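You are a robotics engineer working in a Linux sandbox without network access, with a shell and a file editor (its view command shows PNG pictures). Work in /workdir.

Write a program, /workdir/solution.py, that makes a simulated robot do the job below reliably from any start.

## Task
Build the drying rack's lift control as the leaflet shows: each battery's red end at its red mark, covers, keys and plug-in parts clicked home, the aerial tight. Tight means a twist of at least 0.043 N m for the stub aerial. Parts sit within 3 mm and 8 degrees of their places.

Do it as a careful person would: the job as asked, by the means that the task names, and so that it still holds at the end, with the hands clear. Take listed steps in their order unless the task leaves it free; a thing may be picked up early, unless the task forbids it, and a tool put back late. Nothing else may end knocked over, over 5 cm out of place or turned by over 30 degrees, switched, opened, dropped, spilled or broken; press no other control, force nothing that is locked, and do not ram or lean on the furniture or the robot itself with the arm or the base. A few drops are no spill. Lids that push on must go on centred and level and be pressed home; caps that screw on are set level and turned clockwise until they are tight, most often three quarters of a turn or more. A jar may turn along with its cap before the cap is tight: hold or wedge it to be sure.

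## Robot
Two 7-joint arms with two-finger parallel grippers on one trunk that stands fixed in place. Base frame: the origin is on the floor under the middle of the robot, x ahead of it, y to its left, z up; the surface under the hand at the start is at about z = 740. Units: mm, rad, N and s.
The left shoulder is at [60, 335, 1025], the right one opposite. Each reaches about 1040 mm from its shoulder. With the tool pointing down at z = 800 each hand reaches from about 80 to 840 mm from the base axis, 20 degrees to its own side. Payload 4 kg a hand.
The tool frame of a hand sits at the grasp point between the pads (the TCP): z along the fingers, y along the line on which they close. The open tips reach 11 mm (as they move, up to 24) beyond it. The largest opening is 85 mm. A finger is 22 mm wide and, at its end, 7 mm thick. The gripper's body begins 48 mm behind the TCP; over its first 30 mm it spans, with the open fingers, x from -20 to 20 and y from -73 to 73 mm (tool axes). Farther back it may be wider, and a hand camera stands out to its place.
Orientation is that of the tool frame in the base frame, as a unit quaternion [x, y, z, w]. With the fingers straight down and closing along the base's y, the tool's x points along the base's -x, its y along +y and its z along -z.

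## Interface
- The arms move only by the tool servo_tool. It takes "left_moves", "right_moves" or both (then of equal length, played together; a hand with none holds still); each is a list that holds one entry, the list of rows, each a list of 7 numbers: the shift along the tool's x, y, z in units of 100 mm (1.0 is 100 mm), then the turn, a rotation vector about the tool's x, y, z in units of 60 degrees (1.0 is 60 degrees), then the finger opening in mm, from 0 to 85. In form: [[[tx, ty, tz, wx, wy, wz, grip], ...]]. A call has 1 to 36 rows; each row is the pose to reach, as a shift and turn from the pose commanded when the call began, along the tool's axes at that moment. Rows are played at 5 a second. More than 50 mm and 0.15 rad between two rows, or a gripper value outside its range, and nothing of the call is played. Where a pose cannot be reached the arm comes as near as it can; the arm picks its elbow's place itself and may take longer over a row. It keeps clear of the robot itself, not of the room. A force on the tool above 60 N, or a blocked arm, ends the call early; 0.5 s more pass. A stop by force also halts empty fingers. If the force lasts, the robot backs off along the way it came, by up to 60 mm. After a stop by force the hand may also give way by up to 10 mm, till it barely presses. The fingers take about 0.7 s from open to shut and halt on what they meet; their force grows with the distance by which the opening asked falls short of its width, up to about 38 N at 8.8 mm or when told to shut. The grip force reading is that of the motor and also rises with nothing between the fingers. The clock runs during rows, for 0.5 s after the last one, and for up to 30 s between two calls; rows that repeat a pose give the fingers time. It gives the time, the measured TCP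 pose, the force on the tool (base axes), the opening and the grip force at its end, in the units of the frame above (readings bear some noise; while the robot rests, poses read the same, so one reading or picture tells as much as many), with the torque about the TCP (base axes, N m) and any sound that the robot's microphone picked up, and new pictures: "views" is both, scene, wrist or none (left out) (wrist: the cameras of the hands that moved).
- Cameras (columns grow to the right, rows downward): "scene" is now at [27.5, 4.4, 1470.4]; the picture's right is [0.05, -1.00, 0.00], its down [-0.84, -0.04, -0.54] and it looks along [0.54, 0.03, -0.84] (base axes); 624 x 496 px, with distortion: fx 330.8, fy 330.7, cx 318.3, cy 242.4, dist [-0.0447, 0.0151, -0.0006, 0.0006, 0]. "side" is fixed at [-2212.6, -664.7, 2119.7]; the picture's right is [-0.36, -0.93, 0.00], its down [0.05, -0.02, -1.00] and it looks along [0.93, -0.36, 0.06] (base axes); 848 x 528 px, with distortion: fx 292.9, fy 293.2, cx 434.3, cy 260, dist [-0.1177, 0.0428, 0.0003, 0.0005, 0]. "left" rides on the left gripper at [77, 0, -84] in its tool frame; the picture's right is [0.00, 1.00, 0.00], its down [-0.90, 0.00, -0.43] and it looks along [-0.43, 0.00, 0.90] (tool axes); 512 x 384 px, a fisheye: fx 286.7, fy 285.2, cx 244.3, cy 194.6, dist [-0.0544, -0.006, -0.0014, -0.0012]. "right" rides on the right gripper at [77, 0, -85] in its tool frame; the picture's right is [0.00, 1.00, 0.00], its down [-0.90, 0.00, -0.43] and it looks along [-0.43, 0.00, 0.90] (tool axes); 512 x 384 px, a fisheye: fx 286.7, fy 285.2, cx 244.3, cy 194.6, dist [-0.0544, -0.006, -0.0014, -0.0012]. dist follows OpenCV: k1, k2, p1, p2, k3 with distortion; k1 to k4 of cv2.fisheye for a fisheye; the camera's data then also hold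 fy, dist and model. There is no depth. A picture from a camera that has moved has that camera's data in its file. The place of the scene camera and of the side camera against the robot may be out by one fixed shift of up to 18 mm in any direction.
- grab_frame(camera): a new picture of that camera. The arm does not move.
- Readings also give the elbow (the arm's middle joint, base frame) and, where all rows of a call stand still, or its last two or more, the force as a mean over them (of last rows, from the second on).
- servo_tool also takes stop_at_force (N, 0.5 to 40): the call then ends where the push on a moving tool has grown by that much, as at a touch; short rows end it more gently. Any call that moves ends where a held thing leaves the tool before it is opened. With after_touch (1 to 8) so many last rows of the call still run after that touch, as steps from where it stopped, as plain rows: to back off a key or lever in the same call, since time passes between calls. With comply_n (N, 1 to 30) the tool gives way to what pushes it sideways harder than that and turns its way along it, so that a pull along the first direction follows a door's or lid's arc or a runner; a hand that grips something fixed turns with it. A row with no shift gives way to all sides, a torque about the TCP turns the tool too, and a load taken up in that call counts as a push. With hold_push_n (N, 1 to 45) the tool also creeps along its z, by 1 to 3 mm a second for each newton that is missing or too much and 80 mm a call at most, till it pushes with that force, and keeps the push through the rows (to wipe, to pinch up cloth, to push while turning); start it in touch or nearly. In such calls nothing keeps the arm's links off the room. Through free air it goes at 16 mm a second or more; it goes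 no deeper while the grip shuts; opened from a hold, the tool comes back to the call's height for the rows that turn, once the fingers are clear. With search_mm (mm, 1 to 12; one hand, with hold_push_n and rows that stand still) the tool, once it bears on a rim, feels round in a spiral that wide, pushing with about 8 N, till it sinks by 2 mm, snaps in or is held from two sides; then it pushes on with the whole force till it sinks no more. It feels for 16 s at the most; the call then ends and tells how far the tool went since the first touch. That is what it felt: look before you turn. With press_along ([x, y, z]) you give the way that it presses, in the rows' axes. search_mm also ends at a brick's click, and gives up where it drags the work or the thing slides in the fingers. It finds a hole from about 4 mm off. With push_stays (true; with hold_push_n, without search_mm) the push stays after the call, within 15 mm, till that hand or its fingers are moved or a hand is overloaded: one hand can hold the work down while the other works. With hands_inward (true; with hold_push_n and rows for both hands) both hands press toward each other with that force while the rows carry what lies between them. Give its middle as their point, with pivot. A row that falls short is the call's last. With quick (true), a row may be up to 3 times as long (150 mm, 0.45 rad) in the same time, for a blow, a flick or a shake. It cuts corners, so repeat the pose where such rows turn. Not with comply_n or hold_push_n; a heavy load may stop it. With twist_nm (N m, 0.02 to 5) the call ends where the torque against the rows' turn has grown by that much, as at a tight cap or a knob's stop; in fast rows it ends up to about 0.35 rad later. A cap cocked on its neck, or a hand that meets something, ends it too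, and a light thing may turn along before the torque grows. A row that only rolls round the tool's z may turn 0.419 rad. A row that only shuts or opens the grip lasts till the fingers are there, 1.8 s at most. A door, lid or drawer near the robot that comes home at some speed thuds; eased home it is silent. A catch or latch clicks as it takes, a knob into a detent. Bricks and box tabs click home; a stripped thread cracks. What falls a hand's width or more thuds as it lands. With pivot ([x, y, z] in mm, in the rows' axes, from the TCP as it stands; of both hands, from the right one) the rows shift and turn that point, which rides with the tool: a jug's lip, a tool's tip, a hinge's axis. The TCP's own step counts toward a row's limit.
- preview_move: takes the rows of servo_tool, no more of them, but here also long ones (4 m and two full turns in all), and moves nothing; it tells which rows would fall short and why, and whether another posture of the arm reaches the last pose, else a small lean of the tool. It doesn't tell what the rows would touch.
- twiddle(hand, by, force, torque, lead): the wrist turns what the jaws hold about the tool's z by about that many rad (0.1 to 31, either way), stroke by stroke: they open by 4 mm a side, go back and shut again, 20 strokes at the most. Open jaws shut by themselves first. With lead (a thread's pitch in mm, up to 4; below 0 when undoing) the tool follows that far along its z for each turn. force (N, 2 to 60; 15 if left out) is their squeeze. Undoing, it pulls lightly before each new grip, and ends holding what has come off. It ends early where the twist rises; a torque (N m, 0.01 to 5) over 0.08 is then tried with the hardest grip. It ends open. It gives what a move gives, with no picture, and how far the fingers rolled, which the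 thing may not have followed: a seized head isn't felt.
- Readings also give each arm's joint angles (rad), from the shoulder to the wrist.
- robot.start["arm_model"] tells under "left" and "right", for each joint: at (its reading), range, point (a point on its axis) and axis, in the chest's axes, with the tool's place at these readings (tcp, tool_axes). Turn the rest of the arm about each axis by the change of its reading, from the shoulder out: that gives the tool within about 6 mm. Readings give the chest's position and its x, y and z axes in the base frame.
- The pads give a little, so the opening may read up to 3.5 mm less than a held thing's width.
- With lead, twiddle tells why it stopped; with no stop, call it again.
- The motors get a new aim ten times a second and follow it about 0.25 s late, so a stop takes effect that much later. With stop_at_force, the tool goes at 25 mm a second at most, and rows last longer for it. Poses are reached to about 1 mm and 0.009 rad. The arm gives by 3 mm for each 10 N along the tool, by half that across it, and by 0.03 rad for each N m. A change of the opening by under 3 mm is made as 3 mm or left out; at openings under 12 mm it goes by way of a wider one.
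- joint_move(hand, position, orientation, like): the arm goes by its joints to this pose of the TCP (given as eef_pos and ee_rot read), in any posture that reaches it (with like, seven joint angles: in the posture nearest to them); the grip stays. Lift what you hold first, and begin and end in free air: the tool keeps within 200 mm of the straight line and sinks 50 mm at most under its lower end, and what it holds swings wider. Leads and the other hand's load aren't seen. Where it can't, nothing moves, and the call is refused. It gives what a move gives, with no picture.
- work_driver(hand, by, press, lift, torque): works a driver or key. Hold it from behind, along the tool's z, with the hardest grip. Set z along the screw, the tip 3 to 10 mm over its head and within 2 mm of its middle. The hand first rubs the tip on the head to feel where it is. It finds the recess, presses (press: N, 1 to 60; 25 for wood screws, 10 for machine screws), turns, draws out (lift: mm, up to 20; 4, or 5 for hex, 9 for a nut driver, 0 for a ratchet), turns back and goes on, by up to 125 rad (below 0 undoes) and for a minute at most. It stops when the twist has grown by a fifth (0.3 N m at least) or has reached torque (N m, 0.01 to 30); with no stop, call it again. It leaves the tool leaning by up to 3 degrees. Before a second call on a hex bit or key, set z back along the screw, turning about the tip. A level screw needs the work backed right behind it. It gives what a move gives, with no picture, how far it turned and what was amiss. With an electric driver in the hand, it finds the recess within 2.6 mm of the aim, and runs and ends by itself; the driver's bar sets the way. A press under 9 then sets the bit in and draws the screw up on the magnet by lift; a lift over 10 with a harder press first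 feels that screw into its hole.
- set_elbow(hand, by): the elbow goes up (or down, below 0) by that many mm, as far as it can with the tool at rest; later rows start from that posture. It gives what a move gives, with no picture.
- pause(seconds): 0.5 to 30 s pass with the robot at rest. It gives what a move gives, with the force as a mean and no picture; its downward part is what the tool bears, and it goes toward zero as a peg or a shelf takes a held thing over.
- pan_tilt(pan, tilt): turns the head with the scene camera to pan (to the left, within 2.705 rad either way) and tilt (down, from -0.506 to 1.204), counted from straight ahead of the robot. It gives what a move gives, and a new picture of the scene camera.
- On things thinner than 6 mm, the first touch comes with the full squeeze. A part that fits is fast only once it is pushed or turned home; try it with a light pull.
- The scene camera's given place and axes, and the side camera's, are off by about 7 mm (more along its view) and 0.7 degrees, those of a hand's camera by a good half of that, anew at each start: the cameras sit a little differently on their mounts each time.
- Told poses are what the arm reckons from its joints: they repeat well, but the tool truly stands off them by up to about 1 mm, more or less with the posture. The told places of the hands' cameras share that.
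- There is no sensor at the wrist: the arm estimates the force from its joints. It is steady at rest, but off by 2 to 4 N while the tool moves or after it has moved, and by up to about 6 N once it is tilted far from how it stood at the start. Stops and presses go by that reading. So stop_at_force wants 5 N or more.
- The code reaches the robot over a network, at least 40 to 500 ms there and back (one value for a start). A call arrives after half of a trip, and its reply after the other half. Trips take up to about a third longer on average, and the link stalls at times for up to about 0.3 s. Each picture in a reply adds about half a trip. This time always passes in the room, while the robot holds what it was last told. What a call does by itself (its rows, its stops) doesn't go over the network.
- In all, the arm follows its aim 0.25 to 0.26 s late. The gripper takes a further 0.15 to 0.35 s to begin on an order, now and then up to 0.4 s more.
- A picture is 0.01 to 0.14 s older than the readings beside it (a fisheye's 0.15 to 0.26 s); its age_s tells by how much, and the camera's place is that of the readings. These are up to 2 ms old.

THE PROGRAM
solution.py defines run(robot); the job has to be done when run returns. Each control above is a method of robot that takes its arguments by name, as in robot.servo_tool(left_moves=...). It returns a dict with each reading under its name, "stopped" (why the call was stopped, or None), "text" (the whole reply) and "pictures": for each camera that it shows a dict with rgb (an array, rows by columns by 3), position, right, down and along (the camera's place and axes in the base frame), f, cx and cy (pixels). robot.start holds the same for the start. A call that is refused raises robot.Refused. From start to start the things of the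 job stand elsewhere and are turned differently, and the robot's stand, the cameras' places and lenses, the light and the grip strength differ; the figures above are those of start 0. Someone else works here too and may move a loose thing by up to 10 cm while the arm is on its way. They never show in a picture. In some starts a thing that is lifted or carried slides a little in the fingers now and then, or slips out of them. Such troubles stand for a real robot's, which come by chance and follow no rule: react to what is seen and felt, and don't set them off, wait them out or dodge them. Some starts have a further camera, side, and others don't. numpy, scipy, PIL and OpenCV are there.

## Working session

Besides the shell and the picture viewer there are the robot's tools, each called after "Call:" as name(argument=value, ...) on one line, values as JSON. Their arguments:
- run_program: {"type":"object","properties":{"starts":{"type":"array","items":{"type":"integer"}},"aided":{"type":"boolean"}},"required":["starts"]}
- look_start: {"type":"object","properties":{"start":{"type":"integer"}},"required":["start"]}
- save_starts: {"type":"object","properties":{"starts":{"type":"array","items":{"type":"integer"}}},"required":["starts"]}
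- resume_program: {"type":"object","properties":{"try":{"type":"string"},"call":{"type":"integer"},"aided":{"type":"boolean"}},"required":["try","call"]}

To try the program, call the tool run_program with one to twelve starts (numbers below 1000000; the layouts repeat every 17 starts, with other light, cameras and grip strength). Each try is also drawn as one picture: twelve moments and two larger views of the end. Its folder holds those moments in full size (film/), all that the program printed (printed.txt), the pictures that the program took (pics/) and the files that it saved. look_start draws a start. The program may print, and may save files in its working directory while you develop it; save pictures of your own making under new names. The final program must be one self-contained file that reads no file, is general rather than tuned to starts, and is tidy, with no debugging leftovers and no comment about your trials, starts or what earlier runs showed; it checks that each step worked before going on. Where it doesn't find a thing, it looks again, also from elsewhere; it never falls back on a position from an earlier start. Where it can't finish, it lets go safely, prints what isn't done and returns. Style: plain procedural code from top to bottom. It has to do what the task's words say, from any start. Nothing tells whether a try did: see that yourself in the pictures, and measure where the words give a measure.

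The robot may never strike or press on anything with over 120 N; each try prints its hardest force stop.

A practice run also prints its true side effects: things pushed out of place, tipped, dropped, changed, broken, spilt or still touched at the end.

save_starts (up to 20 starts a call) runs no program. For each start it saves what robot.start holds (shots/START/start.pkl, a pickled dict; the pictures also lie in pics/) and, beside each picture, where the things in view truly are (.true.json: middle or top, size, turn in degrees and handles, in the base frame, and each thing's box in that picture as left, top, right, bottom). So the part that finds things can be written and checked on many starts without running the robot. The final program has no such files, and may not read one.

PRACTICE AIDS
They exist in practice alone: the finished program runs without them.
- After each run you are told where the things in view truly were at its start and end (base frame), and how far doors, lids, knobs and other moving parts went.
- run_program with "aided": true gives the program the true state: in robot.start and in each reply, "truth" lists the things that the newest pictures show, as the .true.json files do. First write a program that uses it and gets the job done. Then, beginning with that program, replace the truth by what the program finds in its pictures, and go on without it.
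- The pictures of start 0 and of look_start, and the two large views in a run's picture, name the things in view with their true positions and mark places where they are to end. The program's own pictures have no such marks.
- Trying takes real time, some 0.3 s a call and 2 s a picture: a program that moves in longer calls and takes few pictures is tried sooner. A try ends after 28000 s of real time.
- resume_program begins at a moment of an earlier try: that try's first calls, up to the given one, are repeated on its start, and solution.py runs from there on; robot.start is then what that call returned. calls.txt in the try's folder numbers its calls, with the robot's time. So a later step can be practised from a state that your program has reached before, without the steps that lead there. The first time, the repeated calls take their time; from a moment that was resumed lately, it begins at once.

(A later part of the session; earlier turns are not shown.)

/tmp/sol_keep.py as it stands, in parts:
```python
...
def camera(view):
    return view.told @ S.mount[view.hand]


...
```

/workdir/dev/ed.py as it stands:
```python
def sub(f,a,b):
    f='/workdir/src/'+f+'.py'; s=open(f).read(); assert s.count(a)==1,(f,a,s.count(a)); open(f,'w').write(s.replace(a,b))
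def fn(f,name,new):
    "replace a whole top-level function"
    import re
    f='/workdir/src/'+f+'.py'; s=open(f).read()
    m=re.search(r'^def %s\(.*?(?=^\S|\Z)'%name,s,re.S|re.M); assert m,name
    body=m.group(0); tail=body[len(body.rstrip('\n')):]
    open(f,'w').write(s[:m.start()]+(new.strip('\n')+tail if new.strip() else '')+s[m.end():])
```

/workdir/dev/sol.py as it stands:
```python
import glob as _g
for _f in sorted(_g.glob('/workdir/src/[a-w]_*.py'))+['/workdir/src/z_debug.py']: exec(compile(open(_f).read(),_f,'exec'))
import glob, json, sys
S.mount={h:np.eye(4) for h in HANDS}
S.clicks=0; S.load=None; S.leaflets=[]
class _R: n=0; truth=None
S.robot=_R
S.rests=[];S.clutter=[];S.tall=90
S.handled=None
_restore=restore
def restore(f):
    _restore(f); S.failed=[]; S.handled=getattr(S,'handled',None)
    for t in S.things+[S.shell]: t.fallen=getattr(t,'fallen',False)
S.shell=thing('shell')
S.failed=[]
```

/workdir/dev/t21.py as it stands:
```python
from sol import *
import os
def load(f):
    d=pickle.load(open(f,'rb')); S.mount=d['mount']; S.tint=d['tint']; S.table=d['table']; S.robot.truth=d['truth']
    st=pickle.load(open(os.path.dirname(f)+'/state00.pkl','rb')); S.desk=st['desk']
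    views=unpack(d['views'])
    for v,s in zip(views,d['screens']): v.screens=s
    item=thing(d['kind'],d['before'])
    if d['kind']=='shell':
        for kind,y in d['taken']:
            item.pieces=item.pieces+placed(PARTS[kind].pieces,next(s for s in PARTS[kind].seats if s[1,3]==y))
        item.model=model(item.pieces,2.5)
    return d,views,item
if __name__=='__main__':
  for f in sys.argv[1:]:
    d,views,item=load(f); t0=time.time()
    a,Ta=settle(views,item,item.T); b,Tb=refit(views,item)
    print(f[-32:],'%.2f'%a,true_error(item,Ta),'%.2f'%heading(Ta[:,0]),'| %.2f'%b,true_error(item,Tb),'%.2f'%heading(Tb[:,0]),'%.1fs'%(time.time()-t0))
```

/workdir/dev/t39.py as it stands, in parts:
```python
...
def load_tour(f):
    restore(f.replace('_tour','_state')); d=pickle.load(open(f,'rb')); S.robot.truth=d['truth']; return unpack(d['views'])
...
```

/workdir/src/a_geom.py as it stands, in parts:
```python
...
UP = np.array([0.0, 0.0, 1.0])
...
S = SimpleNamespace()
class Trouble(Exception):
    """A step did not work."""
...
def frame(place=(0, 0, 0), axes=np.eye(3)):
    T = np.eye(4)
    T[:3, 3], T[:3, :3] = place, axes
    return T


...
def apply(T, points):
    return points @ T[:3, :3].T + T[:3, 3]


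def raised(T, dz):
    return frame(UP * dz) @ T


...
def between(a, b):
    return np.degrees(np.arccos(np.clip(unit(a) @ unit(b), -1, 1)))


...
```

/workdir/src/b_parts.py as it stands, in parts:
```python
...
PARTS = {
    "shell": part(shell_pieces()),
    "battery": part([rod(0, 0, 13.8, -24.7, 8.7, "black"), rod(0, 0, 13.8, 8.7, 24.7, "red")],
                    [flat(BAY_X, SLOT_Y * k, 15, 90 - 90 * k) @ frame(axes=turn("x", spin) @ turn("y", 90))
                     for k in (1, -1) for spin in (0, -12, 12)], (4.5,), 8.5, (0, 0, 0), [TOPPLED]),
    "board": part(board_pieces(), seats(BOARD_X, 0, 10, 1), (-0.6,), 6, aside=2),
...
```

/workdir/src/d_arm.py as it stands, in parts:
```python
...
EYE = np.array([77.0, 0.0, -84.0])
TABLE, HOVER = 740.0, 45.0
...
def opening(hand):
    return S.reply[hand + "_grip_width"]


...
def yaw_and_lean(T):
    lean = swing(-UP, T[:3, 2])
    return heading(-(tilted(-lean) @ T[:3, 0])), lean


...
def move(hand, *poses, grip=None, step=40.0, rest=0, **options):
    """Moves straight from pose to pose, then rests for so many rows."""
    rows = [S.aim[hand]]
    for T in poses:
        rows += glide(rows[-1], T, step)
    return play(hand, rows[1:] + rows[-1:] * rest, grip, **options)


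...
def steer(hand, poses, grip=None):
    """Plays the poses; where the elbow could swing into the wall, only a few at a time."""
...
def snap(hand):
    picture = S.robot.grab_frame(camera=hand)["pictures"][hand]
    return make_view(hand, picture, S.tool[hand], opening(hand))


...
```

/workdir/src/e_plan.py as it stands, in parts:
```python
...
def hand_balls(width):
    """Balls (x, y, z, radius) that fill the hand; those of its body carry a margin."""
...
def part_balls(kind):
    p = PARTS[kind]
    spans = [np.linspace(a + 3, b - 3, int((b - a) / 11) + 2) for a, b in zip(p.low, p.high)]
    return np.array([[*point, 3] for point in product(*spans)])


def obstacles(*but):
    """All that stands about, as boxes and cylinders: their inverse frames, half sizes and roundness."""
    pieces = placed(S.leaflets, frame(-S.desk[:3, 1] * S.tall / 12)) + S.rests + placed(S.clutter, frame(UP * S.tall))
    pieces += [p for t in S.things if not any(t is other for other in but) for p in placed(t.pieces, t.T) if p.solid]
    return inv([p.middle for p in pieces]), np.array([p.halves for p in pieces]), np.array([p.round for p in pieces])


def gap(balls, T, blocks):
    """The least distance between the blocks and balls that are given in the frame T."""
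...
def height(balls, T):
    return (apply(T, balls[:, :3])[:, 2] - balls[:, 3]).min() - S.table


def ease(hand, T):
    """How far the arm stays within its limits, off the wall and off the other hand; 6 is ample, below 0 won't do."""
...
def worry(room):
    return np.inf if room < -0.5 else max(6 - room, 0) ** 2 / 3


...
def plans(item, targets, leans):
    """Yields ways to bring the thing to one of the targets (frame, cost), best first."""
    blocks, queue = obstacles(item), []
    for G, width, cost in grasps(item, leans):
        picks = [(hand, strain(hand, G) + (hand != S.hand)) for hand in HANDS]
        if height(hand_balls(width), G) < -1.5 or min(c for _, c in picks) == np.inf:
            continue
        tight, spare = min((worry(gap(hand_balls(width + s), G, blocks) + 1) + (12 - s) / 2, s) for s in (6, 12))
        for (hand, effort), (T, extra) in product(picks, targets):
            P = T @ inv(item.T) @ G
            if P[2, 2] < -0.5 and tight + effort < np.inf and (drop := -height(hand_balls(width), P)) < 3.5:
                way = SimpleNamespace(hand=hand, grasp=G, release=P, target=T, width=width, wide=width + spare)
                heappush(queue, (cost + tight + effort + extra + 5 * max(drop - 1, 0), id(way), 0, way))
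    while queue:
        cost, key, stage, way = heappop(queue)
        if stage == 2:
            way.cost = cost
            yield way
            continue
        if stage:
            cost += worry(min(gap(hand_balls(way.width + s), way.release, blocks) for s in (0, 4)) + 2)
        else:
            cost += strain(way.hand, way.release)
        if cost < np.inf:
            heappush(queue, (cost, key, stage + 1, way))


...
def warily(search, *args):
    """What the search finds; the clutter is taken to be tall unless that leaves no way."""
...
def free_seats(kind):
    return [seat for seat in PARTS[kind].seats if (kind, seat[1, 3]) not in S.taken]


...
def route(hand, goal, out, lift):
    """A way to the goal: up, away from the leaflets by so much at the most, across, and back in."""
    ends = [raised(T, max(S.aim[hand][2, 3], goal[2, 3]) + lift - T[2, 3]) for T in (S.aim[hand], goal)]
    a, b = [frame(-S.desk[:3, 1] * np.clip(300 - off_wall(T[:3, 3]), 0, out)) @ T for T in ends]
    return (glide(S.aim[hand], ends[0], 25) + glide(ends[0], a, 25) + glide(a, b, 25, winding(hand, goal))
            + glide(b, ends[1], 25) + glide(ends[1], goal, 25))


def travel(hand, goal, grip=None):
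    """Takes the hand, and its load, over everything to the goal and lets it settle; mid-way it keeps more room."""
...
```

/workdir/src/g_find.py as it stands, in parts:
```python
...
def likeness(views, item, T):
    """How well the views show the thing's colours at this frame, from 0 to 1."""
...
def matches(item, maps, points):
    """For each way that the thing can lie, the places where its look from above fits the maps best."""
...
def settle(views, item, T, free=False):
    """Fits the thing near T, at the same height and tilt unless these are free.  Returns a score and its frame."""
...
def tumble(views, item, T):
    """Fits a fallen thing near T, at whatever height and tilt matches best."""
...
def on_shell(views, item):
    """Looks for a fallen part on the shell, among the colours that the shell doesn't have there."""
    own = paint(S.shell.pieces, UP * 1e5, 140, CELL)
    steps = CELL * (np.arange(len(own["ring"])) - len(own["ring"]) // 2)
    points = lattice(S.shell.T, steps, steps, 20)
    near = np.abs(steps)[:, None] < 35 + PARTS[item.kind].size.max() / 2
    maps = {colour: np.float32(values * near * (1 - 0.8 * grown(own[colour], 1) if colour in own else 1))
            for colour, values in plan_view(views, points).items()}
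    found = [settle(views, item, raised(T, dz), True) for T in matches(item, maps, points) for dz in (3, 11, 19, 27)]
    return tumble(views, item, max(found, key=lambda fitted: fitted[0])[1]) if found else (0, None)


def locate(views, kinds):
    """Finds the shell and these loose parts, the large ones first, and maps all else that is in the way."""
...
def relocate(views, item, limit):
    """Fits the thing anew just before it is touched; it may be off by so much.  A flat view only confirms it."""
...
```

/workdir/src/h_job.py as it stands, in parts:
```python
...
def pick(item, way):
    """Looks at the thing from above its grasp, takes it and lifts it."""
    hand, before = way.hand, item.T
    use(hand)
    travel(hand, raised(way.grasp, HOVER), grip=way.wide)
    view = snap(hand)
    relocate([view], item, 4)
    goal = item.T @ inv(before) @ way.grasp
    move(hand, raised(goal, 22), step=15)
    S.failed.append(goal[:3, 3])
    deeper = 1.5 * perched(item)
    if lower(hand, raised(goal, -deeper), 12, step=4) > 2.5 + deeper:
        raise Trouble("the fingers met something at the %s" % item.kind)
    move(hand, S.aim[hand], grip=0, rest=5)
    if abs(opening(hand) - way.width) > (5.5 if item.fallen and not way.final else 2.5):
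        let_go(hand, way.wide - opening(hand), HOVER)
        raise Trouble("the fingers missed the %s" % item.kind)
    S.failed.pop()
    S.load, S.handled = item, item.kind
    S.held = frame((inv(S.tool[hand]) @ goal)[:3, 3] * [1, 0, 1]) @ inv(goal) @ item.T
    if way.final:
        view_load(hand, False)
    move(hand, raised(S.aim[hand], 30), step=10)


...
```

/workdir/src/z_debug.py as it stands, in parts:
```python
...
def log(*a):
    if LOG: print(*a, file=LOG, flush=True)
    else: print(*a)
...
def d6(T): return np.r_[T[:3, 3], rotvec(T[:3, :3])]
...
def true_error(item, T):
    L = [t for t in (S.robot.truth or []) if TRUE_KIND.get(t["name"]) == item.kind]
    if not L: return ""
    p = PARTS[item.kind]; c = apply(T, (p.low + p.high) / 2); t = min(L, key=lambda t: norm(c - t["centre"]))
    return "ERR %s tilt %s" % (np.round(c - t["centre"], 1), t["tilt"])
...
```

View /workdir/pics/v.jpg

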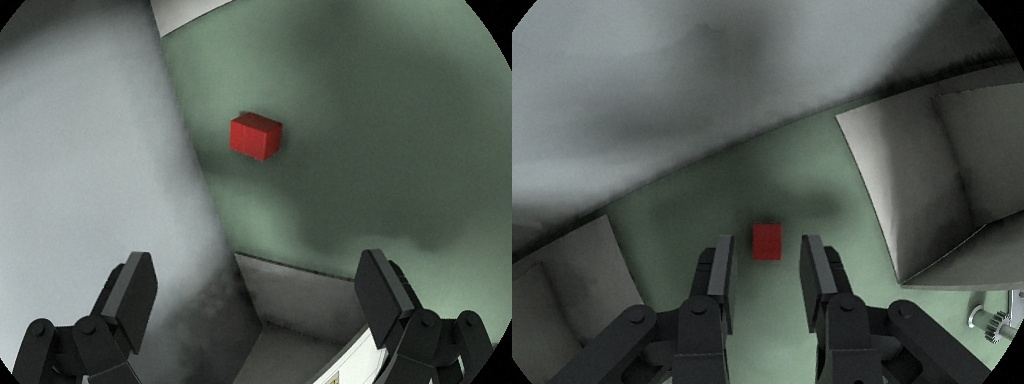

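```bash
cd /workdir/dev; export OMP_NUM_THREADS=1 OPENBLAS_NUM_THREADS=1; cat t32.py; cat > t51.py <<'E'
from sol import *
restore('../runs/038_start53/state11.pkl')
class R: n=0; truth=None
S.robot=R
d=pickle.load(open('../runs/038_start53/1003_inspect_red.pkl','rb')); A=d['views'][-1]['tool']
it=[t for t in S.things if t.kind=='red'][0]; it.T=d['T']
S.hand='right'; way=warily(next_move,it); print(way.cost,d6(way.grasp),S.tall)
D=inv(S.desk)
def prof(hand,start,goal,q6,w,out,lift):
    S.aim[hand]=start; S.reply[hand+'_joint angles'][6]=q6
    blocks=obstacles(it); balls=hand_balls(w)
    for T in route(hand,goal,out,lift):
        P=apply(T,balls[:,:3]); g=[gap(balls[k:k+1],T,blocks) for k in range(len(balls))]; k=np.argmin(g)
        print(apply(D,T[:3,3]).round(),'yaw %.0f'%yaw_and_lean(T)[0],'gap %.1f'%g[k],balls[k].round(),apply(D,P[k]).round(),'ease %.1f'%ease(hand,T))
prof('right',A,raised(way.grasp,HOVER),-0.7,85,170,100); print()
prof('right',raised(way.grasp,30),raised(way.release,30),0.1,16,170,100)
E
python3 t51.py
```

```text
# dry run of all travels
import sol
from sol import *
class R: n=0; truth=None
rooms=[]; tag=['']
def fake_steer(hand,poses,grip=None):
    S.aim[hand]=S.tool[hand]=poses[-1]; S.reply[hand+'_joint angles'][6]=np.radians(180-posture(hand,poses[-1]).roll)*SIDE[hand]
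    if grip is not None: S.reply[hand+'_grip_width']=grip
    rows.append(len(poses))
def flog(*a):
    if a[0]=='  travel': rooms.append((float(a[3]),tag[0]))
sol.steer=fake_steer; sol.log=flog; sol.snap=lambda h:None
def T(name,f,*a,**k):
    tag[0]=name
    try: f(*a,**k)
    except Trouble as e: print('   TROUBLE',name,e)
for s in map(int,sys.argv[1:]):
    restore('st%d.pkl'%s); S.robot=R; S.load=None; S.hand=None; S.taken=[]; rooms.clear(); rows=[]; t0=time.time(); S.tall=90
    for h in HANDS: fake_steer(h,[frame((410,SIDE[h]*150,1000),tool_axes(0))],85)
    T('tour',tour,0)
    for kind in ORDER:
        L=[t for t in S.things if t.kind==kind]
        if not L: continue
        item=L[0]
        for k in range(4):
            along=item.T[:3,2 if abs(item.T[2,2])<.7 else 0]; slant=along*[1,1,0]*(1.1 if kind in SOCKETED and not upright(item) else .5)
            for wish in (slant-UP,-slant-UP):
                hand,V=vantage(centre_of(item),145+PARTS[kind].size.max()/4,lambda ray,roll:between(ray,wish)/2.5)
                if hand: T('look '+kind,look_from,hand,V)
                else: print('   no vantage',kind)
            try: way=warily(next_move,item)
            except Trouble: print('   no plan',kind); way=None; break
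            T('use',use,way.hand); T('pick '+kind,travel,way.hand,raised(way.grasp,HOVER),grip=way.wide)
            S.load,S.held=item,inv(way.grasp)@item.T; fake_steer(way.hand,[raised(way.grasp,30)],way.width)
            if way.final:
                for aside in (1,0) if PARTS[kind].size.max()>60 else (0,):
                    T('sight '+kind,travel,way.hand,frame(UP*(PARTS[kind].entry+22)+aside*(15*UP-75*S.desk[:3,1]))@way.release)
            else: T('lay '+kind,travel,way.hand,raised(way.release,30))
            S.load=None; fake_steer(way.hand,[raised(way.release,40)],way.width+5)
            if way.final: break
            item.T=on_bare_table(kind,way.target)
        seat=inv(S.shell.T)@way.target if way else free_seats(kind)[0]
        S.things.remove(item); seat=min(free_seats(kind),key=lambda q:norm(q-seat)); S.taken.append((kind,seat[1,3])); S.shell.pieces=S.shell.pieces+placed(item.pieces,seat)
    T('park',park,S.hand)
    print(s%17,len(rooms),'rows %.0f'%np.mean([r for r in rows if r>1]),'%.0fs'%(time.time()-t0),[r for r in sorted(rooms) if r[0]<-2][:7],flush=True)
20.742166073608047 [ 828.59  -83.55  768.03 -166.87  -33.15  -40.06] 15
[610. 356.  87.] yaw 120 gap 24.4 [ -5. -52.   0.   4.] [618. 397. 118.] ease 6.7
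[610. 356. 109.] yaw 120 gap 24.4 [ -5. -52.   0.   4.] [618. 397. 140.] ease 7.5
[610. 356. 130.] yaw 120 gap 24.4 [ -5. -52.   0.   4.] [618. 397. 161.] ease 8.2
[610. 356. 152.] yaw 120 gap 24.4 [ -5. -52.   0.   4.] [618. 397. 183.] ease 9.0
[610. 356. 173.] yaw 120 gap 24.4 [ -5. -52.   0.   4.] [618. 397. 204.] ease 9.9
[610. 332. 173.] yaw 120 gap 48.7 [ -5. -52.   0.   4.] [618. 373. 204.] ease 9.0
[610. 308. 173.] yaw 120 gap 61.9 [ -8. -46.   7.   3.] [614. 348. 196.] ease 8.2
[610. 283. 173.] yaw 120 gap 77.5 [ -8. -46.   7.   3.] [614. 324. 196.] ease 7.6
[610. 259. 173.] yaw 120 gap 95.7 [ -8. -46.   7.   3.] [614. 300. 196.] ease 7.0
[610. 235. 173.] yaw 120 gap 115.4 [ -8. -46.   7.   3.] [614. 276. 196.] ease 6.4
[610. 210. 173.] yaw 120 gap 134.0 [-8. 46.  7.  3.] [590. 181. 142.] ease 6.0
[610. 186. 173.] yaw 120 gap 140.0 [-8. 46.  7.  3.] [590. 157. 142.] ease 5.6
[612. 188. 173.] yaw 126 gap 137.5 [ 8. 46.  7.  3.] [613. 155. 140.] ease 5.9
[615. 189. 173.] yaw 132 gap 135.1 [ 8. 46.  7.  3.] [620. 156. 140.] ease 6.3
[617. 191. 173.] yaw 138 gap 133.5 [ 8. 46.  7.  3.] [628. 157. 142.] ease 6.6
[620. 192. 173.] yaw 143 gap 132.8 [ 8. 46.  7.  3.] [635. 159. 143.] ease 7.0
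[622. 194. 173.] yaw 149 gap 132.9 [ 8. 46.  7.  3.] [642. 161. 145.] ease 7.3
[625. 195. 173.] yaw 155 gap 133.1 [-8. 46.  7.  3.] [635. 160. 143.] ease 7.6
[627. 197. 173.] yaw 161 gap 132.9 [-8. 46.  7.  3.] [642. 162. 145.] ease 8.0
[630. 198. 173.] yaw 167 gap 133.3 [-8. 46.  7.  3.] [649. 164. 147.] ease 8.3
[632. 199. 173.] yaw 173 gap 134.3 [-8. 46.  7.  3.] [656. 167. 149.] ease 8.7
[635. 201. 173.] yaw 179 gap 136.0 [-8. 46.  7.  3.] [663. 170. 152.] ease 9.0
[637. 202. 173.] yaw -175 gap 138.3 [-8. 46.  7.  3.] [669. 173. 155.] ease 9.4
[640. 204. 173.] yaw -169 gap 139.0 [  8. -46.   7.   3.] [607. 237. 176.] ease 9.7
[642. 205. 173.] yaw -163 gap 139.1 [  8. -46.   7.   3.] [606. 236. 173.] ease 10.0
[645. 207. 173.] yaw -158 gap 139.7 [  8. -46.   7.   3.] [606. 234. 170.] ease 10.4
[645. 231. 173.] yaw -158 gap 118.5 [  8. -46.   7.   3.] [606. 258. 170.] ease 11.1
[645. 255. 173.] yaw -158 gap 97.8 [  8. -46.   7.   3.] [606. 282. 170.] ease 11.9
[645. 280. 173.] yaw -158 gap 77.4 [  5. -52.   0.   4.] [599. 304. 175.] ease 12.8
[645. 304. 173.] yaw -158 gap 58.1 [  5. -52.   0.   4.] [599. 328. 175.] ease 11.6
[645. 328. 173.] yaw -158 gap 42.0 [  5. -52.   0.   4.] [599. 353. 175.] ease 9.9
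[645. 353. 173.] yaw -158 gap 23.2 [ 80.   0. -98.  25.] [655. 377. 297.] ease 8.1
[645. 377. 173.] yaw -158 gap -1.1 [ 80.   0. -98.  25.] [655. 402. 297.] ease 6.4
[645. 377. 153.] yaw -158 gap -1.1 [ 80.   0. -98.  25.] [655. 402. 277.] ease 6.4
[645. 377. 133.] yaw -158 gap -1.1 [ 80.   0. -98.  25.] [655. 402. 257.] ease 6.4
[645. 377. 113.] yaw -158 gap -1.1 [ 80.   0. -98.  25.] [655. 402. 237.] ease 6.4
[645. 377.  93.] yaw -158 gap -1.1 [ 80.   0. -98.  25.] [655. 402. 217.] ease 6.4
[645. 377.  73.] yaw -158 gap -1.1 [ 80.   0. -98.  25.] [655. 402. 197.] ease 6.4

[645. 377.  78.] yaw -158 gap -1.1 [ 80.   0. -98.  25.] [655. 402. 202.] ease 6.4
[645. 377.  98.] yaw -158 gap -1.1 [ 80.   0. -98.  25.] [655. 402. 222.] ease 6.4
[645. 377. 118.] yaw -158 gap -1.1 [ 80.   0. -98.  25.] [655. 402. 242.] ease 6.4
[645. 377. 138.] yaw -158 gap -1.1 [ 80.   0. -98.  25.] [655. 402. 262.] ease 6.4
[645. 377. 158.] yaw -158 gap -1.1 [ 80.   0. -98.  25.] [655. 402. 282.] ease 6.4
[645. 353. 158.] yaw -158 gap 23.2 [ 80.   0. -98.  25.] [655. 377. 282.] ease 8.1
[645. 328. 158.] yaw -158 gap 47.4 [ 80.   0. -98.  25.] [655. 353. 282.] ease 9.9
[645. 304. 158.] yaw -158 gap 69.2 [ 8. 11. 21.  3.] [662. 315. 143.] ease 11.6
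[645. 280. 158.] yaw -158 gap 86.3 [ 8. 11. 21.  3.] [662. 290. 143.] ease 12.1
[645. 255. 158.] yaw -158 gap 105.4 [ 8. 11. 21.  3.] [662. 266. 143.] ease 11.2
[645. 231. 158.] yaw -158 gap 119.9 [-8. 11. 21.  3.] [657. 229. 136.] ease 10.4
[645. 207. 158.] yaw -158 gap 121.2 [-8. 11. 21.  3.] [657. 205. 136.] ease 9.7
[622. 200. 158.] yaw -163 gap 129.3 [-8. 11. 21.  3.] [633. 196. 136.] ease 9.4
[599. 192. 158.] yaw -168 gap 128.0 [ -8. -11.  21.   3.] [591. 200. 136.] ease 9.3
[576. 185. 158.] yaw -173 gap 114.0 [ -8. -11.  21.   3.] [568. 193. 136.] ease 9.2
[554. 177. 158.] yaw -178 gap 103.2 [ -8. -11.  21.   3.] [546. 186. 136.] ease 9.2
[531. 170. 158.] yaw 177 gap 96.4 [ -8. -11.  21.   3.] [524. 179. 136.] ease 9.4
[508. 163. 158.] yaw 172 gap 93.9 [ -8. -11.  21.   3.] [502. 173. 136.] ease 9.7
[485. 155. 158.] yaw 167 gap 94.0 [ -8. -11.  21.   3.] [480. 166. 136.] ease 10.0
[462. 148. 158.] yaw 162 gap 93.3 [ -5. -18.  14.   4.] [455. 164. 143.] ease 10.5
[439. 141. 158.] yaw 157 gap 88.1 [ -5. -18.  14.   4.] [434. 157. 143.] ease 11.1
[417. 133. 158.] yaw 152 gap 88.0 [ -5. -18.  14.   4.] [413. 150. 143.] ease 11.8
[394. 126. 158.] yaw 147 gap 93.0 [ -5. -18.  14.   4.] [392. 143. 143.] ease 12.6
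[371. 119. 158.] yaw 142 gap 102.2 [  0. -18.  14.   4.] [375. 137. 145.] ease 10.8
[371. 119. 158.] yaw 142 gap 102.2 [  0. -18.  14.   4.] [375. 137. 145.] ease 10.8
[371. 119. 138.] yaw 142 gap 90.2 [  5. -18.  14.   4.] [379. 137. 128.] ease 10.3
[371. 119. 118.] yaw 142 gap 79.8 [ -8. -11.  21.   3.] [372. 130.  96.] ease 9.6
[371. 119.  98.] yaw 142 gap 65.4 [ -8. -11.  21.   3.] [372. 130.  76.] ease 9.0
[371. 119.  78.] yaw 142 gap 51.8 [ -5. -18.  14.   4.] [371. 136.  63.] ease 8.3
[371. 119.  58.] yaw 142 gap 41.6 [  5. -18.  14.   4.] [379. 137.  48.] ease 7.5
```

```bash
cd /workdir/dev; export OMP_NUM_THREADS=1 OPENBLAS_NUM_THREADS=1; sed -i "s/^prof('right',A.*//; s/0.1,16,170,100)/0.1,16,0,0); print(len(route('right',raised(way.release,30),0,0)),len(route('right',raised(way.release,30),50,0)),len(route('right',raised(way.release,30),0,25)));prof('right',raised(way.grasp,30),raised(way.release,30),0.1,16,50,0)/" t51.py; python3 t51.py
```

```text
20.742166073608047 [ 828.59  -83.55  768.03 -166.87  -33.15  -40.06] 15
[645. 377.  58.] yaw -158 gap -1.1 [ 80.   0. -98.  25.] [655. 402. 182.] ease 6.4
[645. 377.  58.] yaw -158 gap -1.1 [ 80.   0. -98.  25.] [655. 402. 182.] ease 6.4
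[628. 361.  58.] yaw -161 gap -9.5 [  7. -56. -78.  15.] [565. 360. 131.] ease 7.1
[611. 345.  58.] yaw -165 gap -6.8 [  7. -40. -51.  15.] [569. 351. 107.] ease 7.7
[594. 328.  58.] yaw -169 gap -3.8 [  7. -31. -37.  15.] [563. 338.  95.] ease 8.4
[576. 312.  58.] yaw -173 gap 0.6 [  0. -18.  14.   4.] [566. 328.  45.] ease 9.1
[559. 296.  58.] yaw -176 gap 8.8 [  8. -11.  21.   3.] [561. 315.  42.] ease 9.4
[542. 280.  58.] yaw 180 gap 23.9 [  8. -11.  21.   3.] [545. 299.  42.] ease 8.9
[525. 264.  58.] yaw 176 gap 37.0 [ -7.  23. -24.  15.] [528. 236.  77.] ease 8.6
[508. 248.  58.] yaw 172 gap 17.4 [-8. 11. 21.  3.] [516. 240.  36.] ease 8.3
[491. 232.  58.] yaw 169 gap 2.0 [-8. 11. 14.  3.] [496. 221.  43.] ease 8.1
[474. 215.  58.] yaw 165 gap -7.0 [-2. 11. 21.  3.] [485. 209.  38.] ease 8.0
[457. 199.  58.] yaw 161 gap -3.0 [-2. 11. 21.  3.] [467. 192.  38.] ease 8.0
[439. 183.  58.] yaw 157 gap 1.0 [ -7. -31. -37.  15.] [407. 204.  89.] ease 8.1
[422. 167.  58.] yaw 154 gap 4.7 [ -8. -11.  21.   3.] [420. 178.  36.] ease 8.3
[405. 151.  58.] yaw 150 gap 12.2 [ -2. -11.  21.   3.] [409. 163.  38.] ease 8.5
[388. 135.  58.] yaw 146 gap 25.7 [ -5. -18.  14.   4.] [386. 152.  43.] ease 8.8
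[371. 119.  58.] yaw 142 gap 41.6 [  5. -18.  14.   4.] [379. 137.  48.] ease 7.5
[371. 119.  58.] yaw 142 gap 41.6 [  5. -18.  14.   4.] [379. 137.  48.] ease 7.5
[371. 119.  58.] yaw 142 gap 41.6 [  5. -18.  14.   4.] [379. 137.  48.] ease 7.5
20 19 22
[645. 377.  58.] yaw -158 gap -1.1 [ 80.   0. -98.  25.] [655. 402. 182.] ease 6.4
[645. 352.  58.] yaw -158 gap 11.2 [  7. -56. -78.  15.] [582. 346. 131.] ease 8.2
[645. 327.  58.] yaw -158 gap 29.7 [  7. -56. -78.  15.] [582. 321. 131.] ease 10.0
[625. 312.  58.] yaw -162 gap 27.3 [  7. -40. -51.  15.] [583. 315. 107.] ease 9.5
[606. 297.  58.] yaw -166 gap 27.8 [  7. -23. -24.  15.] [584. 306.  83.] ease 8.9
[586. 282.  58.] yaw -170 gap 27.8 [  5. -18.  14.   4.] [578. 301.  47.] ease 8.3
[567. 267.  58.] yaw -175 gap 35.9 [  8. -11.  21.   3.] [568. 287.  42.] ease 7.9
[547. 253.  58.] yaw -179 gap 44.3 [ -7. -23. -24.  15.] [520. 257.  77.] ease 7.6
[527. 238.  58.] yaw 177 gap 25.8 [ -8. -11.  17.   3.] [520. 246.  39.] ease 7.4
[508. 223.  58.] yaw 172 gap 8.6 [-8. 11. 21.  3.] [516. 215.  36.] ease 7.2
[488. 208.  58.] yaw 168 gap -2.1 [-8. 11. 17.  3.] [495. 198.  39.] ease 7.2
[469. 193.  58.] yaw 164 gap -6.4 [-8. 11. 21.  3.] [476. 184.  36.] ease 7.3
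[449. 178.  58.] yaw 160 gap 1.6 [ 8. 11. 21.  3.] [468. 174.  42.] ease 7.5
[430. 163.  58.] yaw 155 gap 4.7 [ -8. -11.  21.   3.] [427. 174.  36.] ease 7.8
[410. 148.  58.] yaw 151 gap 13.7 [ -2. -11.  21.   3.] [413. 161.  38.] ease 8.2
[390. 133.  58.] yaw 147 gap 26.6 [  0. -18.  14.   4.] [393. 152.  45.] ease 8.7
[371. 119.  58.] yaw 142 gap 41.6 [  5. -18.  14.   4.] [379. 137.  48.] ease 7.5
[371. 119.  58.] yaw 142 gap 41.6 [  5. -18.  14.   4.] [379. 137.  48.] ease 7.5
[371. 119.  58.] yaw 142 gap 41.6 [  5. -18.  14.   4.] [379. 137.  48.] ease 7.5
```

```bash
cd /workdir/dev; export OMP_NUM_THREADS=1 OPENBLAS_NUM_THREADS=1; cat > e1.py <<'E'
from ed import *
fn('e_plan','travel','''def travel(hand, goal, grip=None):
    """Takes the hand, and its load, over everything to the goal and lets it settle; mid-way it keeps more room."""
    blocks, balls = obstacles(S.load), hand_balls(max(opening(hand), grip or 0))
    if S.load:
        cargo = part_balls(S.load.kind)
        balls = np.vstack([balls, np.c_[apply(S.held, cargo[:, :3]), cargo[:, 3]]])
    ways, slack = [], 3 - min(gap(balls, S.aim[hand], blocks), 0)
    for out, lift in sorted(product((0, 50, 100, 170), (0, 25, 55, 100)), key=sum):
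        path, lacks = route(hand, goal, out, lift), [0]
        for T in path:
            away = min(norm(apply(T, EYE) - apply(end, EYE)) for end in (S.aim[hand], goal))
            if away > 5:
                clear = min(gap(balls, T, blocks), height(balls, T))
                lacks.append(max(7 - (clear + slack) / (1 + min(away, 75) / 22), -ease(hand, T), 0))
        if max(lacks) < 7:
            ways.append((norm(lacks, 3) + len(path) / 100, path))
        if max(lacks) == 0:
            break
    if not ways:
        raise Trouble("no free way for the %s hand" % hand)
    cost, path = min(ways, key=lambda way: way[0])
    log("  travel", out, lift, "%.1f" % (len(path) / 100 - cost))  #D
    steer(hand, path + [goal] * 2, grip)
    if norm(S.tool[hand][:3, 3] - goal[:3, 3]) > 3 and norm(S.aim[hand] - goal) < 20:
        move(hand, goal, rest=2)
    if norm(S.tool[hand][:3, 3] - goal[:3, 3]) > 6:
        raise Trouble("the %s hand did not get there" % hand)
''')
E
cat ed.py; python3 t32.py 0 18 19 3 21 5 23 24 25 > /tmp/a.txt & python3 t32.py 26 27 28 12 30 31 32 33 > /tmp/b.txt; wait; cat /tmp/a.txt /tmp/b.txt | cut -c1-250
```

```text
def sub(f,a,b):
    f='/workdir/src/'+f+'.py'; s=open(f).read(); assert s.count(a)==1,(f,a,s.count(a)); open(f,'w').write(s.replace(a,b))
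def fn(f,name,new):
    "replace a whole top-level function"
    import re
    f='/workdir/src/'+f+'.py'; s=open(f).read()
    m=re.search(r'^def %s\(.*?(?=^\S|\Z)'%name,s,re.S|re.M); assert m,name
    body=m.group(0); tail=body[len(body.rstrip('\n')):]
    open(f,'w').write(s[:m.start()]+(new.strip('\n')+tail if new.strip() else '')+s[m.end():])
0 113 rows 24 23s [(-3.0, 'tour')]
1 115 rows 26 21s [(-3.0, 'tour')]
2 123 rows 25 29s [(-4.0, 'pick red'), (-3.4, 'lay red'), (-3.0, 'tour'), (-3.0, 'tour')]
3 115 rows 25 25s [(-3.0, 'tour')]
4 107 rows 26 19s [(-3.0, 'tour')]
5 105 rows 25 21s [(-3.0, 'tour'), (-3.0, 'tour')]
6 117 rows 25 25s [(-3.0, 'tour')]
7 118 rows 25 21s [(-3.0, 'tour')]
8 100 rows 25 21s [(-3.0, 'tour')]
9 113 rows 25 22s [(-3.0, 'tour')]
10 118 rows 25 21s [(-3.0, 'tour')]
11 111 rows 25 28s [(-3.0, 'tour'), (-3.0, 'tour')]
12 113 rows 25 29s [(-3.0, 'tour')]
13 124 rows 24 23s [(-3.0, 'tour'), (-3.0, 'tour')]
14 107 rows 26 20s [(-5.0, 'sight board'), (-3.0, 'tour')]
15 131 rows 25 26s [(-3.0, 'tour')]
16 107 rows 25 20s [(-3.0, 'tour')]
```

```bash
cd /workdir/dev; export OMP_NUM_THREADS=1 OPENBLAS_NUM_THREADS=1; diff -rq ../src ../src_old5; python3 e1.py; cat > e2.py <<'E'
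from ed import *
sub('e_plan','''        tight, spare = min((worry(gap(hand_balls(width + s), G, blocks) + 1) + (12 - s) / 2, s) for s in (6, 12))
''','''        shut, *rooms = [gap(hand_balls(width + s), G, blocks) for s in (0, 6, 12)]
        tight, spare = min((worry(min(shut + 1, room) + 1) + (12 - s) / 2, s) for room, s in zip(rooms, (6, 12)))
''')
sub('g_find','''    found = [settle(views, item, raised(T, dz), True) for T in matches(item, maps, points) for dz in (3, 11, 19, 27)]
    return tumble(views, item, max(found, key=lambda fitted: fitted[0])[1]) if found else (0, None)
''','''    guesses = [raised(T, dz) for T in matches(item, maps, points) for dz in (3, 11, 19, 27)]
    guesses += [S.shell.T @ frame((x, y, PARTS[item.kind].entry)) @ seat
                for seat in free_seats(item.kind)[::3] for x, y in product((-5, 0, 5), repeat=2)]
    return tumble(views, item, max((settle(views, item, T, True) for T in guesses), key=lambda found: found[0])[1])
''')
sub('h_job','''    view = snap(hand)
    relocate([view], item, 4)
    goal = item.T @ inv(before) @ way.grasp
    move(hand, raised(goal, 22), step=15)
    S.failed.append(goal[:3, 3])
''','''    S.failed.append(way.grasp[:3, 3])
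    relocate([snap(hand)], item, 4)
    goal = item.T @ inv(before) @ way.grasp
    move(hand, raised(goal, 22), step=15)
''')
E
python3 e2.py; diff -rq ../src ../src_old5
python3 t32.py 0 18 19 3 21 5 23 24 25 > /tmp/a2.txt & python3 t32.py 26 27 28 12 30 31 32 33 > /tmp/b2.txt; wait; cat /tmp/a2.txt /tmp/b2.txt | cut -c1-250
```

```text
Files ../src/e_plan.py and ../src_old5/e_plan.py differ
Files ../src/g_find.py and ../src_old5/g_find.py differ
Files ../src/h_job.py and ../src_old5/h_job.py differ
0 113 rows 24 25s [(-7.5, 'tour')]
1 115 rows 26 22s [(-7.5, 'tour')]
2 123 rows 25 28s [(-7.5, 'tour'), (-6.3, 'pick red'), (-4.6, 'tour'), (-4.5, 'lay red')]
3 117 rows 25 29s [(-7.5, 'tour')]
4 107 rows 25 20s [(-7.5, 'tour')]
5 105 rows 25 19s [(-7.5, 'tour'), (-4.6, 'tour')]
6 117 rows 25 23s [(-7.5, 'tour')]
7 118 rows 25 22s [(-7.5, 'tour')]
8 98 rows 25 21s [(-7.5, 'tour')]
9 111 rows 24 24s [(-7.5, 'tour')]
10 118 rows 24 21s [(-7.5, 'tour')]
11 111 rows 25 30s [(-7.5, 'tour'), (-4.6, 'tour')]
12 113 rows 25 25s [(-7.5, 'tour')]
13 124 rows 25 28s [(-7.5, 'tour'), (-5.8, 'tour')]
14 106 rows 26 21s [(-7.5, 'tour'), (-5.8, 'sight board')]
15 131 rows 25 29s [(-7.5, 'tour'), (-2.1, 'lay battery')]
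16 105 rows 25 19s [(-7.5, 'tour')]
```

```bash
cd /workdir/dev; export OMP_NUM_THREADS=1 OPENBLAS_NUM_THREADS=1; cat t39.py | head -20; cat > t52.py <<'E'
# relocate: likeness at the old frame against the new one, over all recorded relocations
from t21 import *
rows=[]
for f in sorted(glob.glob('../runs/%s/*_relocate_*.pkl'%sys.argv[1])):
    d=pickle.load(open(f,'rb')); c=PARTS[d['kind']].centre
    shift=norm(apply(d['T'],c)-apply(d['before'],c))
    if shift<2: continue
    d,views,item=load(f)
    print(f[8:],'shift %.1f'%shift,'old %.2f new %.2f'%(likeness(views,item,d['before']),likeness(views,item,d['T'])),'| old',true_error(item,d['before']),'| new',true_error(item,d['T']),'steep %.0f'%between(camera(views[-1])[:3,3]-apply(d['before'],c),UP))
E
python3 t52.py '03[678]*' | cut -c1-200
```

```text
from sol import *
def load_tour(f):
    restore(f.replace('_tour','_state')); d=pickle.load(open(f,'rb')); S.robot.truth=d['truth']; return unpack(d['views'])
def mosaic(views,T,z=15,w=130,h=60,scale=3):
    pts=lattice(T,np.arange(-w,w,1/scale),np.arange(h,-h,-1/scale),z); tot=0; W=1e-6
    for v in views:
        (a,b,c),seen=spread_out(v,[v.image[...,k] for k in (2,1,0)],pts)
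        wt=seen*np.maximum(unit(camera(v)[:3,3]-pts)[...,2],0)**10; tot=tot+np.dstack([a,b,c])*wt[...,None]; W=W+wt
    return np.uint8(255*(np.clip(tot/W[...,None],0,255)/255)**.7)
if __name__=='__main__':
    ims=[]
    for f in sys.argv[1:]:
        views=load_tour(f); ims.append(mosaic(views,S.shell.T,scale=2.3)); print(f,len(views),len(views_of(views,S.shell.T)))
    cv2.imwrite('../pics/v.jpg',grid(ims,2))
036_start38/065_relocate_battery.pkl shift 2.2 old 0.50 new 0.46 | old ERR [ 0.   1.3 -0.1] tilt 0 | new ERR [-1.9  0.2 -0.1] tilt 0 steep 37
036_start42/098_relocate_shell.pkl shift 2.3 old 0.57 new 0.62 | old ERR [-1.3  1.4  0.4] tilt 0 | new ERR [-0.  -0.5  0.4] tilt 0 steep 31
036_start42/241_relocate_shell.pkl shift 2.1 old 0.55 new 0.58 | old ERR [-1.8  0.8  0.5] tilt 0 | new ERR [-0.2 -0.6  0.6] tilt 0 steep 38
036_start42/518_relocate_yellow.pkl shift 2.2 old 0.76 new 0.84 | old ERR [-0.5  0.5 -0.1] tilt 90 | new ERR [ 1.5 -0.4 -0.1] tilt 90 steep 55
036_start44/105_relocate_battery.pkl shift 4.8 old 0.64 new 0.71 | old ERR [ 0.3  0.2 -3. ] tilt 7 | new ERR [-2.4  4.2 -3. ] tilt 7 steep 33
036_start44/476_relocate_aerial.pkl shift 3.9 old 0.76 new 0.88 | old ERR [ 1.7 -1.5 -0.2] tilt 99 | new ERR [-0.1  1.8 -0.2] tilt 99 steep 61
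036_start44/501_relocate_aerial.pkl shift 3.4 old 0.69 new 0.81 | old ERR [ 3.2 -1.3  0.3] tilt 0 | new ERR [-0.  -0.3  0.3] tilt 0 steep 28
036_start44/581_relocate_shell.pkl shift 2.4 old 0.75 new 0.80 | old ERR [-0.5  0.4  0.4] tilt 0 | new ERR [-0.2 -2.   0.4] tilt 0 steep 30
036_start44/593_relocate_green.pkl shift 4.0 old 0.53 new 0.90 | old ERR [ 0.2 -2.2 -0.1] tilt 90 | new ERR [ 3.7 -0.2 -0.1] tilt 90 steep 52
036_start44/644_relocate_green.pkl shift 3.9 old 0.59 new 0.90 | old ERR [-0.  -1.5 -0.1] tilt 90 | new ERR [ 3.7 -0.4 -0.1] tilt 90 steep 52
036_start44/831_relocate_blue.pkl shift 4.8 old 0.65 new 0.95 | old ERR [ 1.6 -2.7 -0.1] tilt 90 | new ERR [-1.7  0.6 -0.1] tilt 90 steep 53
036_start44/879_relocate_blue.pkl shift 5.1 old 0.62 new 0.92 | old ERR [ 1.7 -3.2 -0.1] tilt 90 | new ERR [-1.7  0.6 -0.1] tilt 90 steep 53
036_start44/929_relocate_blue.pkl shift 5.4 old 0.63 new 0.94 | old ERR [ 1.7 -3.  -0.1] tilt 90 | new ERR [-1.8  1.1 -0.1] tilt 90 steep 52
036_start44/976_relocate_blue.pkl shift 5.4 old 0.64 new 0.96 | old ERR [ 1.8 -3.1 -0.1] tilt 90 | new ERR [-1.8  0.9 -0.1] tilt 90 steep 52
036_start47/300_relocate_aerial.pkl shift 3.0 old 0.88 new 0.88 | old ERR [-0.  -0.7 -0.2] tilt 99 | new ERR [ 2.9 -1.2 -0.2] tilt 99 steep 61
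036_start48/347_relocate_aerial.pkl shift 2.5 old 0.81 new 0.81 | old ERR [ 0.3 -0.1 -0.2] tilt 99 | new ERR [ 1.7 -2.1 -0.2] tilt 99 steep 61
036_start48/563_relocate_yellow.pkl shift 2.5 old 0.87 new 0.98 | old ERR [ 0.9  0.1 -0.1] tilt 90 | new ERR [-1.6 -0.2 -0.1] tilt 90 steep 54
036_start48/605_relocate_red.pkl shift 2.2 old 0.74 new 0.88 | old ERR [-1.1  0.4 -0.1] tilt 90 | new ERR [ 0.6 -1.1 -0.1] tilt 90 steep 54
037_start55/357_relocate_shell.pkl shift 2.2 old 0.58 new 0.61 | old ERR [-1.3  0.9  0.5] tilt 0 | new ERR [ 0.4 -0.4  0.6] tilt 0 steep 34
037_start61/345_relocate_shell.pkl shift 2.1 old 0.66 new 0.74 | old ERR [-1.7  1.   0.5] tilt 0 | new ERR [0.3 0.2 0.6] tilt 0 steep 30
037_start63/414_relocate_shell.pkl shift 2.3 old 0.51 new 0.67 | old ERR [-2.3 -0.8  0.2] tilt 0 | new ERR [-0.1  0.   0.2] tilt 0 steep 29
037_start66/119_relocate_battery.pkl shift 2.0 old 0.54 new 0.58 | old ERR [-0.5  0.1 -1.1] tilt 0 | new ERR [-2.4 -0.5 -1.1] tilt 0 steep 26
037_start66/263_relocate_shell.pkl shift 2.0 old 0.71 new 0.81 | old ERR [0.7 0.6 0.5] tilt 0 | new ERR [ 0.5 -1.4  0.4] tilt 0 steep 17
037_start66/629_relocate_green.pkl shift 2.6 old 0.72 new 0.78 | old ERR [-0.3 -0.8 -0.1] tilt 90 | new ERR [-2.8 -1.3 -0.1] tilt 90 steep 56
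038_start51/475_relocate_shell.pkl shift 2.6 old 0.25 new 0.31 | old ERR [-5.  -3.1  0.5] tilt 0 | new ERR [-3.  -1.4  0.5] tilt 0 steep 40
038_start51/686_relocate_shell.pkl shift 3.6 old 0.23 new 0.51 | old ERR [2.  2.5 0.5] tilt 0 | new ERR [-0.6 -0.   0.5] tilt 0 steep 42
038_start57/069_relocate_battery.pkl shift 4.9 old 0.04 new 0.04 | old ERR [35.  23.7 -0.1] tilt 122 | new ERR [39.5 21.7 -0.1] tilt 122 steep 27
038_start57/319_relocate_battery.pkl shift 3.5 old 0.14 new 0.10 | old ERR [ -5.6  -5.6 -12.1] tilt 26 | new ERR [ -8.5  -7.6 -12.1] tilt 26 steep 22
038_start57/378_relocate_battery.pkl shift 3.0 old 0.22 new 0.18 | old ERR [-10.4  -0.8 -11.5] tilt 26 | new ERR [-10.4   2.2 -11.5] tilt 26 steep 40
038_start57/559_relocate_shell.pkl shift 5.6 old 0.21 new 0.37 | old ERR [7.9 7.7 0.5] tilt 0 | new ERR [3.  5.1 0.5] tilt 0 steep 10
038_start57/778_relocate_shell.pkl shift 4.7 old 0.14 new 0.15 | old ERR [ 4.4 51.8  0.7] tilt 0 | new ERR [ 8.1 54.7  0.7] tilt 0 steep 42
038_start60/128_relocate_battery.pkl shift 6.2 old 0.09 new 0.34 | old ERR [ 0.1 -1.6  1. ] tilt 171 | new ERR [5.6 1.4 1. ] tilt 171 steep 40
038_start60/166_relocate_battery.pkl shift 6.2 old 0.09 new 0.34 | old ERR [ 0.3 -1.6  1. ] tilt 171 | new ERR [5.6 1.7 1. ] tilt 171 steep 40
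038_start60/207_relocate_battery.pkl shift 6.4 old 0.12 new 0.34 | old ERR [ 0.4 -1.6  1.2] tilt 171 | new ERR [5.9 1.6 1.2] tilt 171 steep 40
038_start60/248_relocate_battery.pkl shift 6.4 old 0.07 new 0.33 | old ERR [ 0.4 -1.5  1.1] tilt 171 | new ERR [6.  1.8 1.1] tilt 171 steep 40
038_start60/287_relocate_battery.pkl shift 5.8 old 0.11 new 0.35 | old ERR [ 0.4 -1.6  0.7] tilt 171 | new ERR [5.2 1.6 0.7] tilt 171 steep 40
038_start60/326_relocate_battery.pkl shift 5.5 old 0.12 new 0.35 | old ERR [ 0.  -1.5 -0. ] tilt 171 | new ERR [ 4.8  1.3 -0. ] tilt 171 steep 40
038_start60/364_relocate_battery.pkl shift 6.5 old 0.09 new 0.34 | old ERR [ 0.4 -1.6  1.1] tilt 171 | new ERR [5.9 1.8 1.1] tilt 171 steep 40
```

```bash
cd /workdir/dev; export OMP_NUM_THREADS=1 OPENBLAS_NUM_THREADS=1; cat > e3.py <<'E'
from ed import *
sub('h_job','''    S.failed.append(way.grasp[:3, 3])
    relocate([snap(hand)], item, 4)
''','''    S.failed.append(way.grasp[:3, 3])
    if len(S.failed) % 3:  # a shadow can mislead this one view, so every third try does without it
        relocate([snap(hand)], item, 4)
''')
sub('h_job','''    S.failed.pop()
    S.load, S.handled = item, item.kind
''','''    S.load, S.handled, S.failed = item, item.kind, []
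''')
E
grep -q "every third" ../src/h_job.py || python3 e3.py; sed -n '/^def pick/,/^def view_load/p' ../src/h_job.py
cat > t53.py <<'E'
from t39 import *
import sol
for f in sys.argv[2:]:
    views=load_tour(f); t0=time.time(); kind=sys.argv[1]
    sol.log=lambda *a: print(*a) if a[1]==kind else None
    print(f); locate(views,S.todo); print('%.0fs'%(time.time()-t0))
E
ls ../runs/038_start57/*_tour.pkl; python3 t53.py battery $(ls ../runs/038_start57/*_tour.pkl | sed -n '2,4p') > /tmp/a.txt & python3 t53.py battery $(ls ../runs/038_start57/*_tour.pkl | sed -n '5,7p') > /tmp/b.txt; wait; cat /tmp/a.txt /tmp/b.txt
```

```text
def pick(item, way):
    """Looks at the thing from above its grasp, takes it and lifts it."""
    hand, before = way.hand, item.T
    use(hand)
    travel(hand, raised(way.grasp, HOVER), grip=way.wide)
    S.failed.append(way.grasp[:3, 3])
    if len(S.failed) % 3:  # a shadow can mislead this one view, so every third try does without it
        relocate([snap(hand)], item, 4)
    goal = item.T @ inv(before) @ way.grasp
    move(hand, raised(goal, 22), step=15)
    deeper = 1.5 * perched(item)
    if lower(hand, raised(goal, -deeper), 12, step=4) > 2.5 + deeper:
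        raise Trouble("the fingers met something at the %s" % item.kind)
    move(hand, S.aim[hand], grip=0, rest=5)
    if abs(opening(hand) - way.width) > (5.5 if item.fallen and not way.final else 2.5):
        let_go(hand, way.wide - opening(hand), HOVER)
        raise Trouble("the fingers missed the %s" % item.kind)
    S.load, S.handled, S.failed = item, item.kind, []
    S.held = frame((inv(S.tool[hand]) @ goal)[:3, 3] * [1, 0, 1]) @ inv(goal) @ item.T
    if way.final:
        view_load(hand, False)
    move(hand, raised(S.aim[hand], 30), step=10)


def view_load(hand, carried):
../runs/038_start57/1041_tour.pkl
../runs/038_start57/1077_tour.pkl
../runs/038_start57/1116_tour.pkl
../runs/038_start57/114_tour.pkl
../runs/038_start57/1152_tour.pkl
../runs/038_start57/1194_tour.pkl
../runs/038_start57/1234_tour.pkl
../runs/038_start57/1277_tour.pkl
../runs/038_start57/239_tour.pkl
../runs/038_start57/305_tour.pkl
../runs/038_start57/358_tour.pkl
../runs/038_start57/419_tour.pkl
../runs/038_start57/477_tour.pkl
../runs/038_start57/537_tour.pkl
../runs/038_start57/604_tour.pkl
../runs/038_start57/755_tour.pkl
../runs/038_start57/821_tour.pkl
../runs/038_start57/959_tour.pkl
../runs/038_start57/1077_tour.pkl
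13s
../runs/038_start57/1116_tour.pkl
13s
../runs/038_start57/114_tour.pkl
  locate battery 0.64 [483.4  157.36 746.94 -53.27  78.1   53.27]
  locate battery 0.43 [452.23 219.94 751.34  37.97  81.84 -33.48]
15s
../runs/038_start57/1152_tour.pkl
20s
../runs/038_start57/1194_tour.pkl
18s
../runs/038_start57/1234_tour.pkl
22s
```

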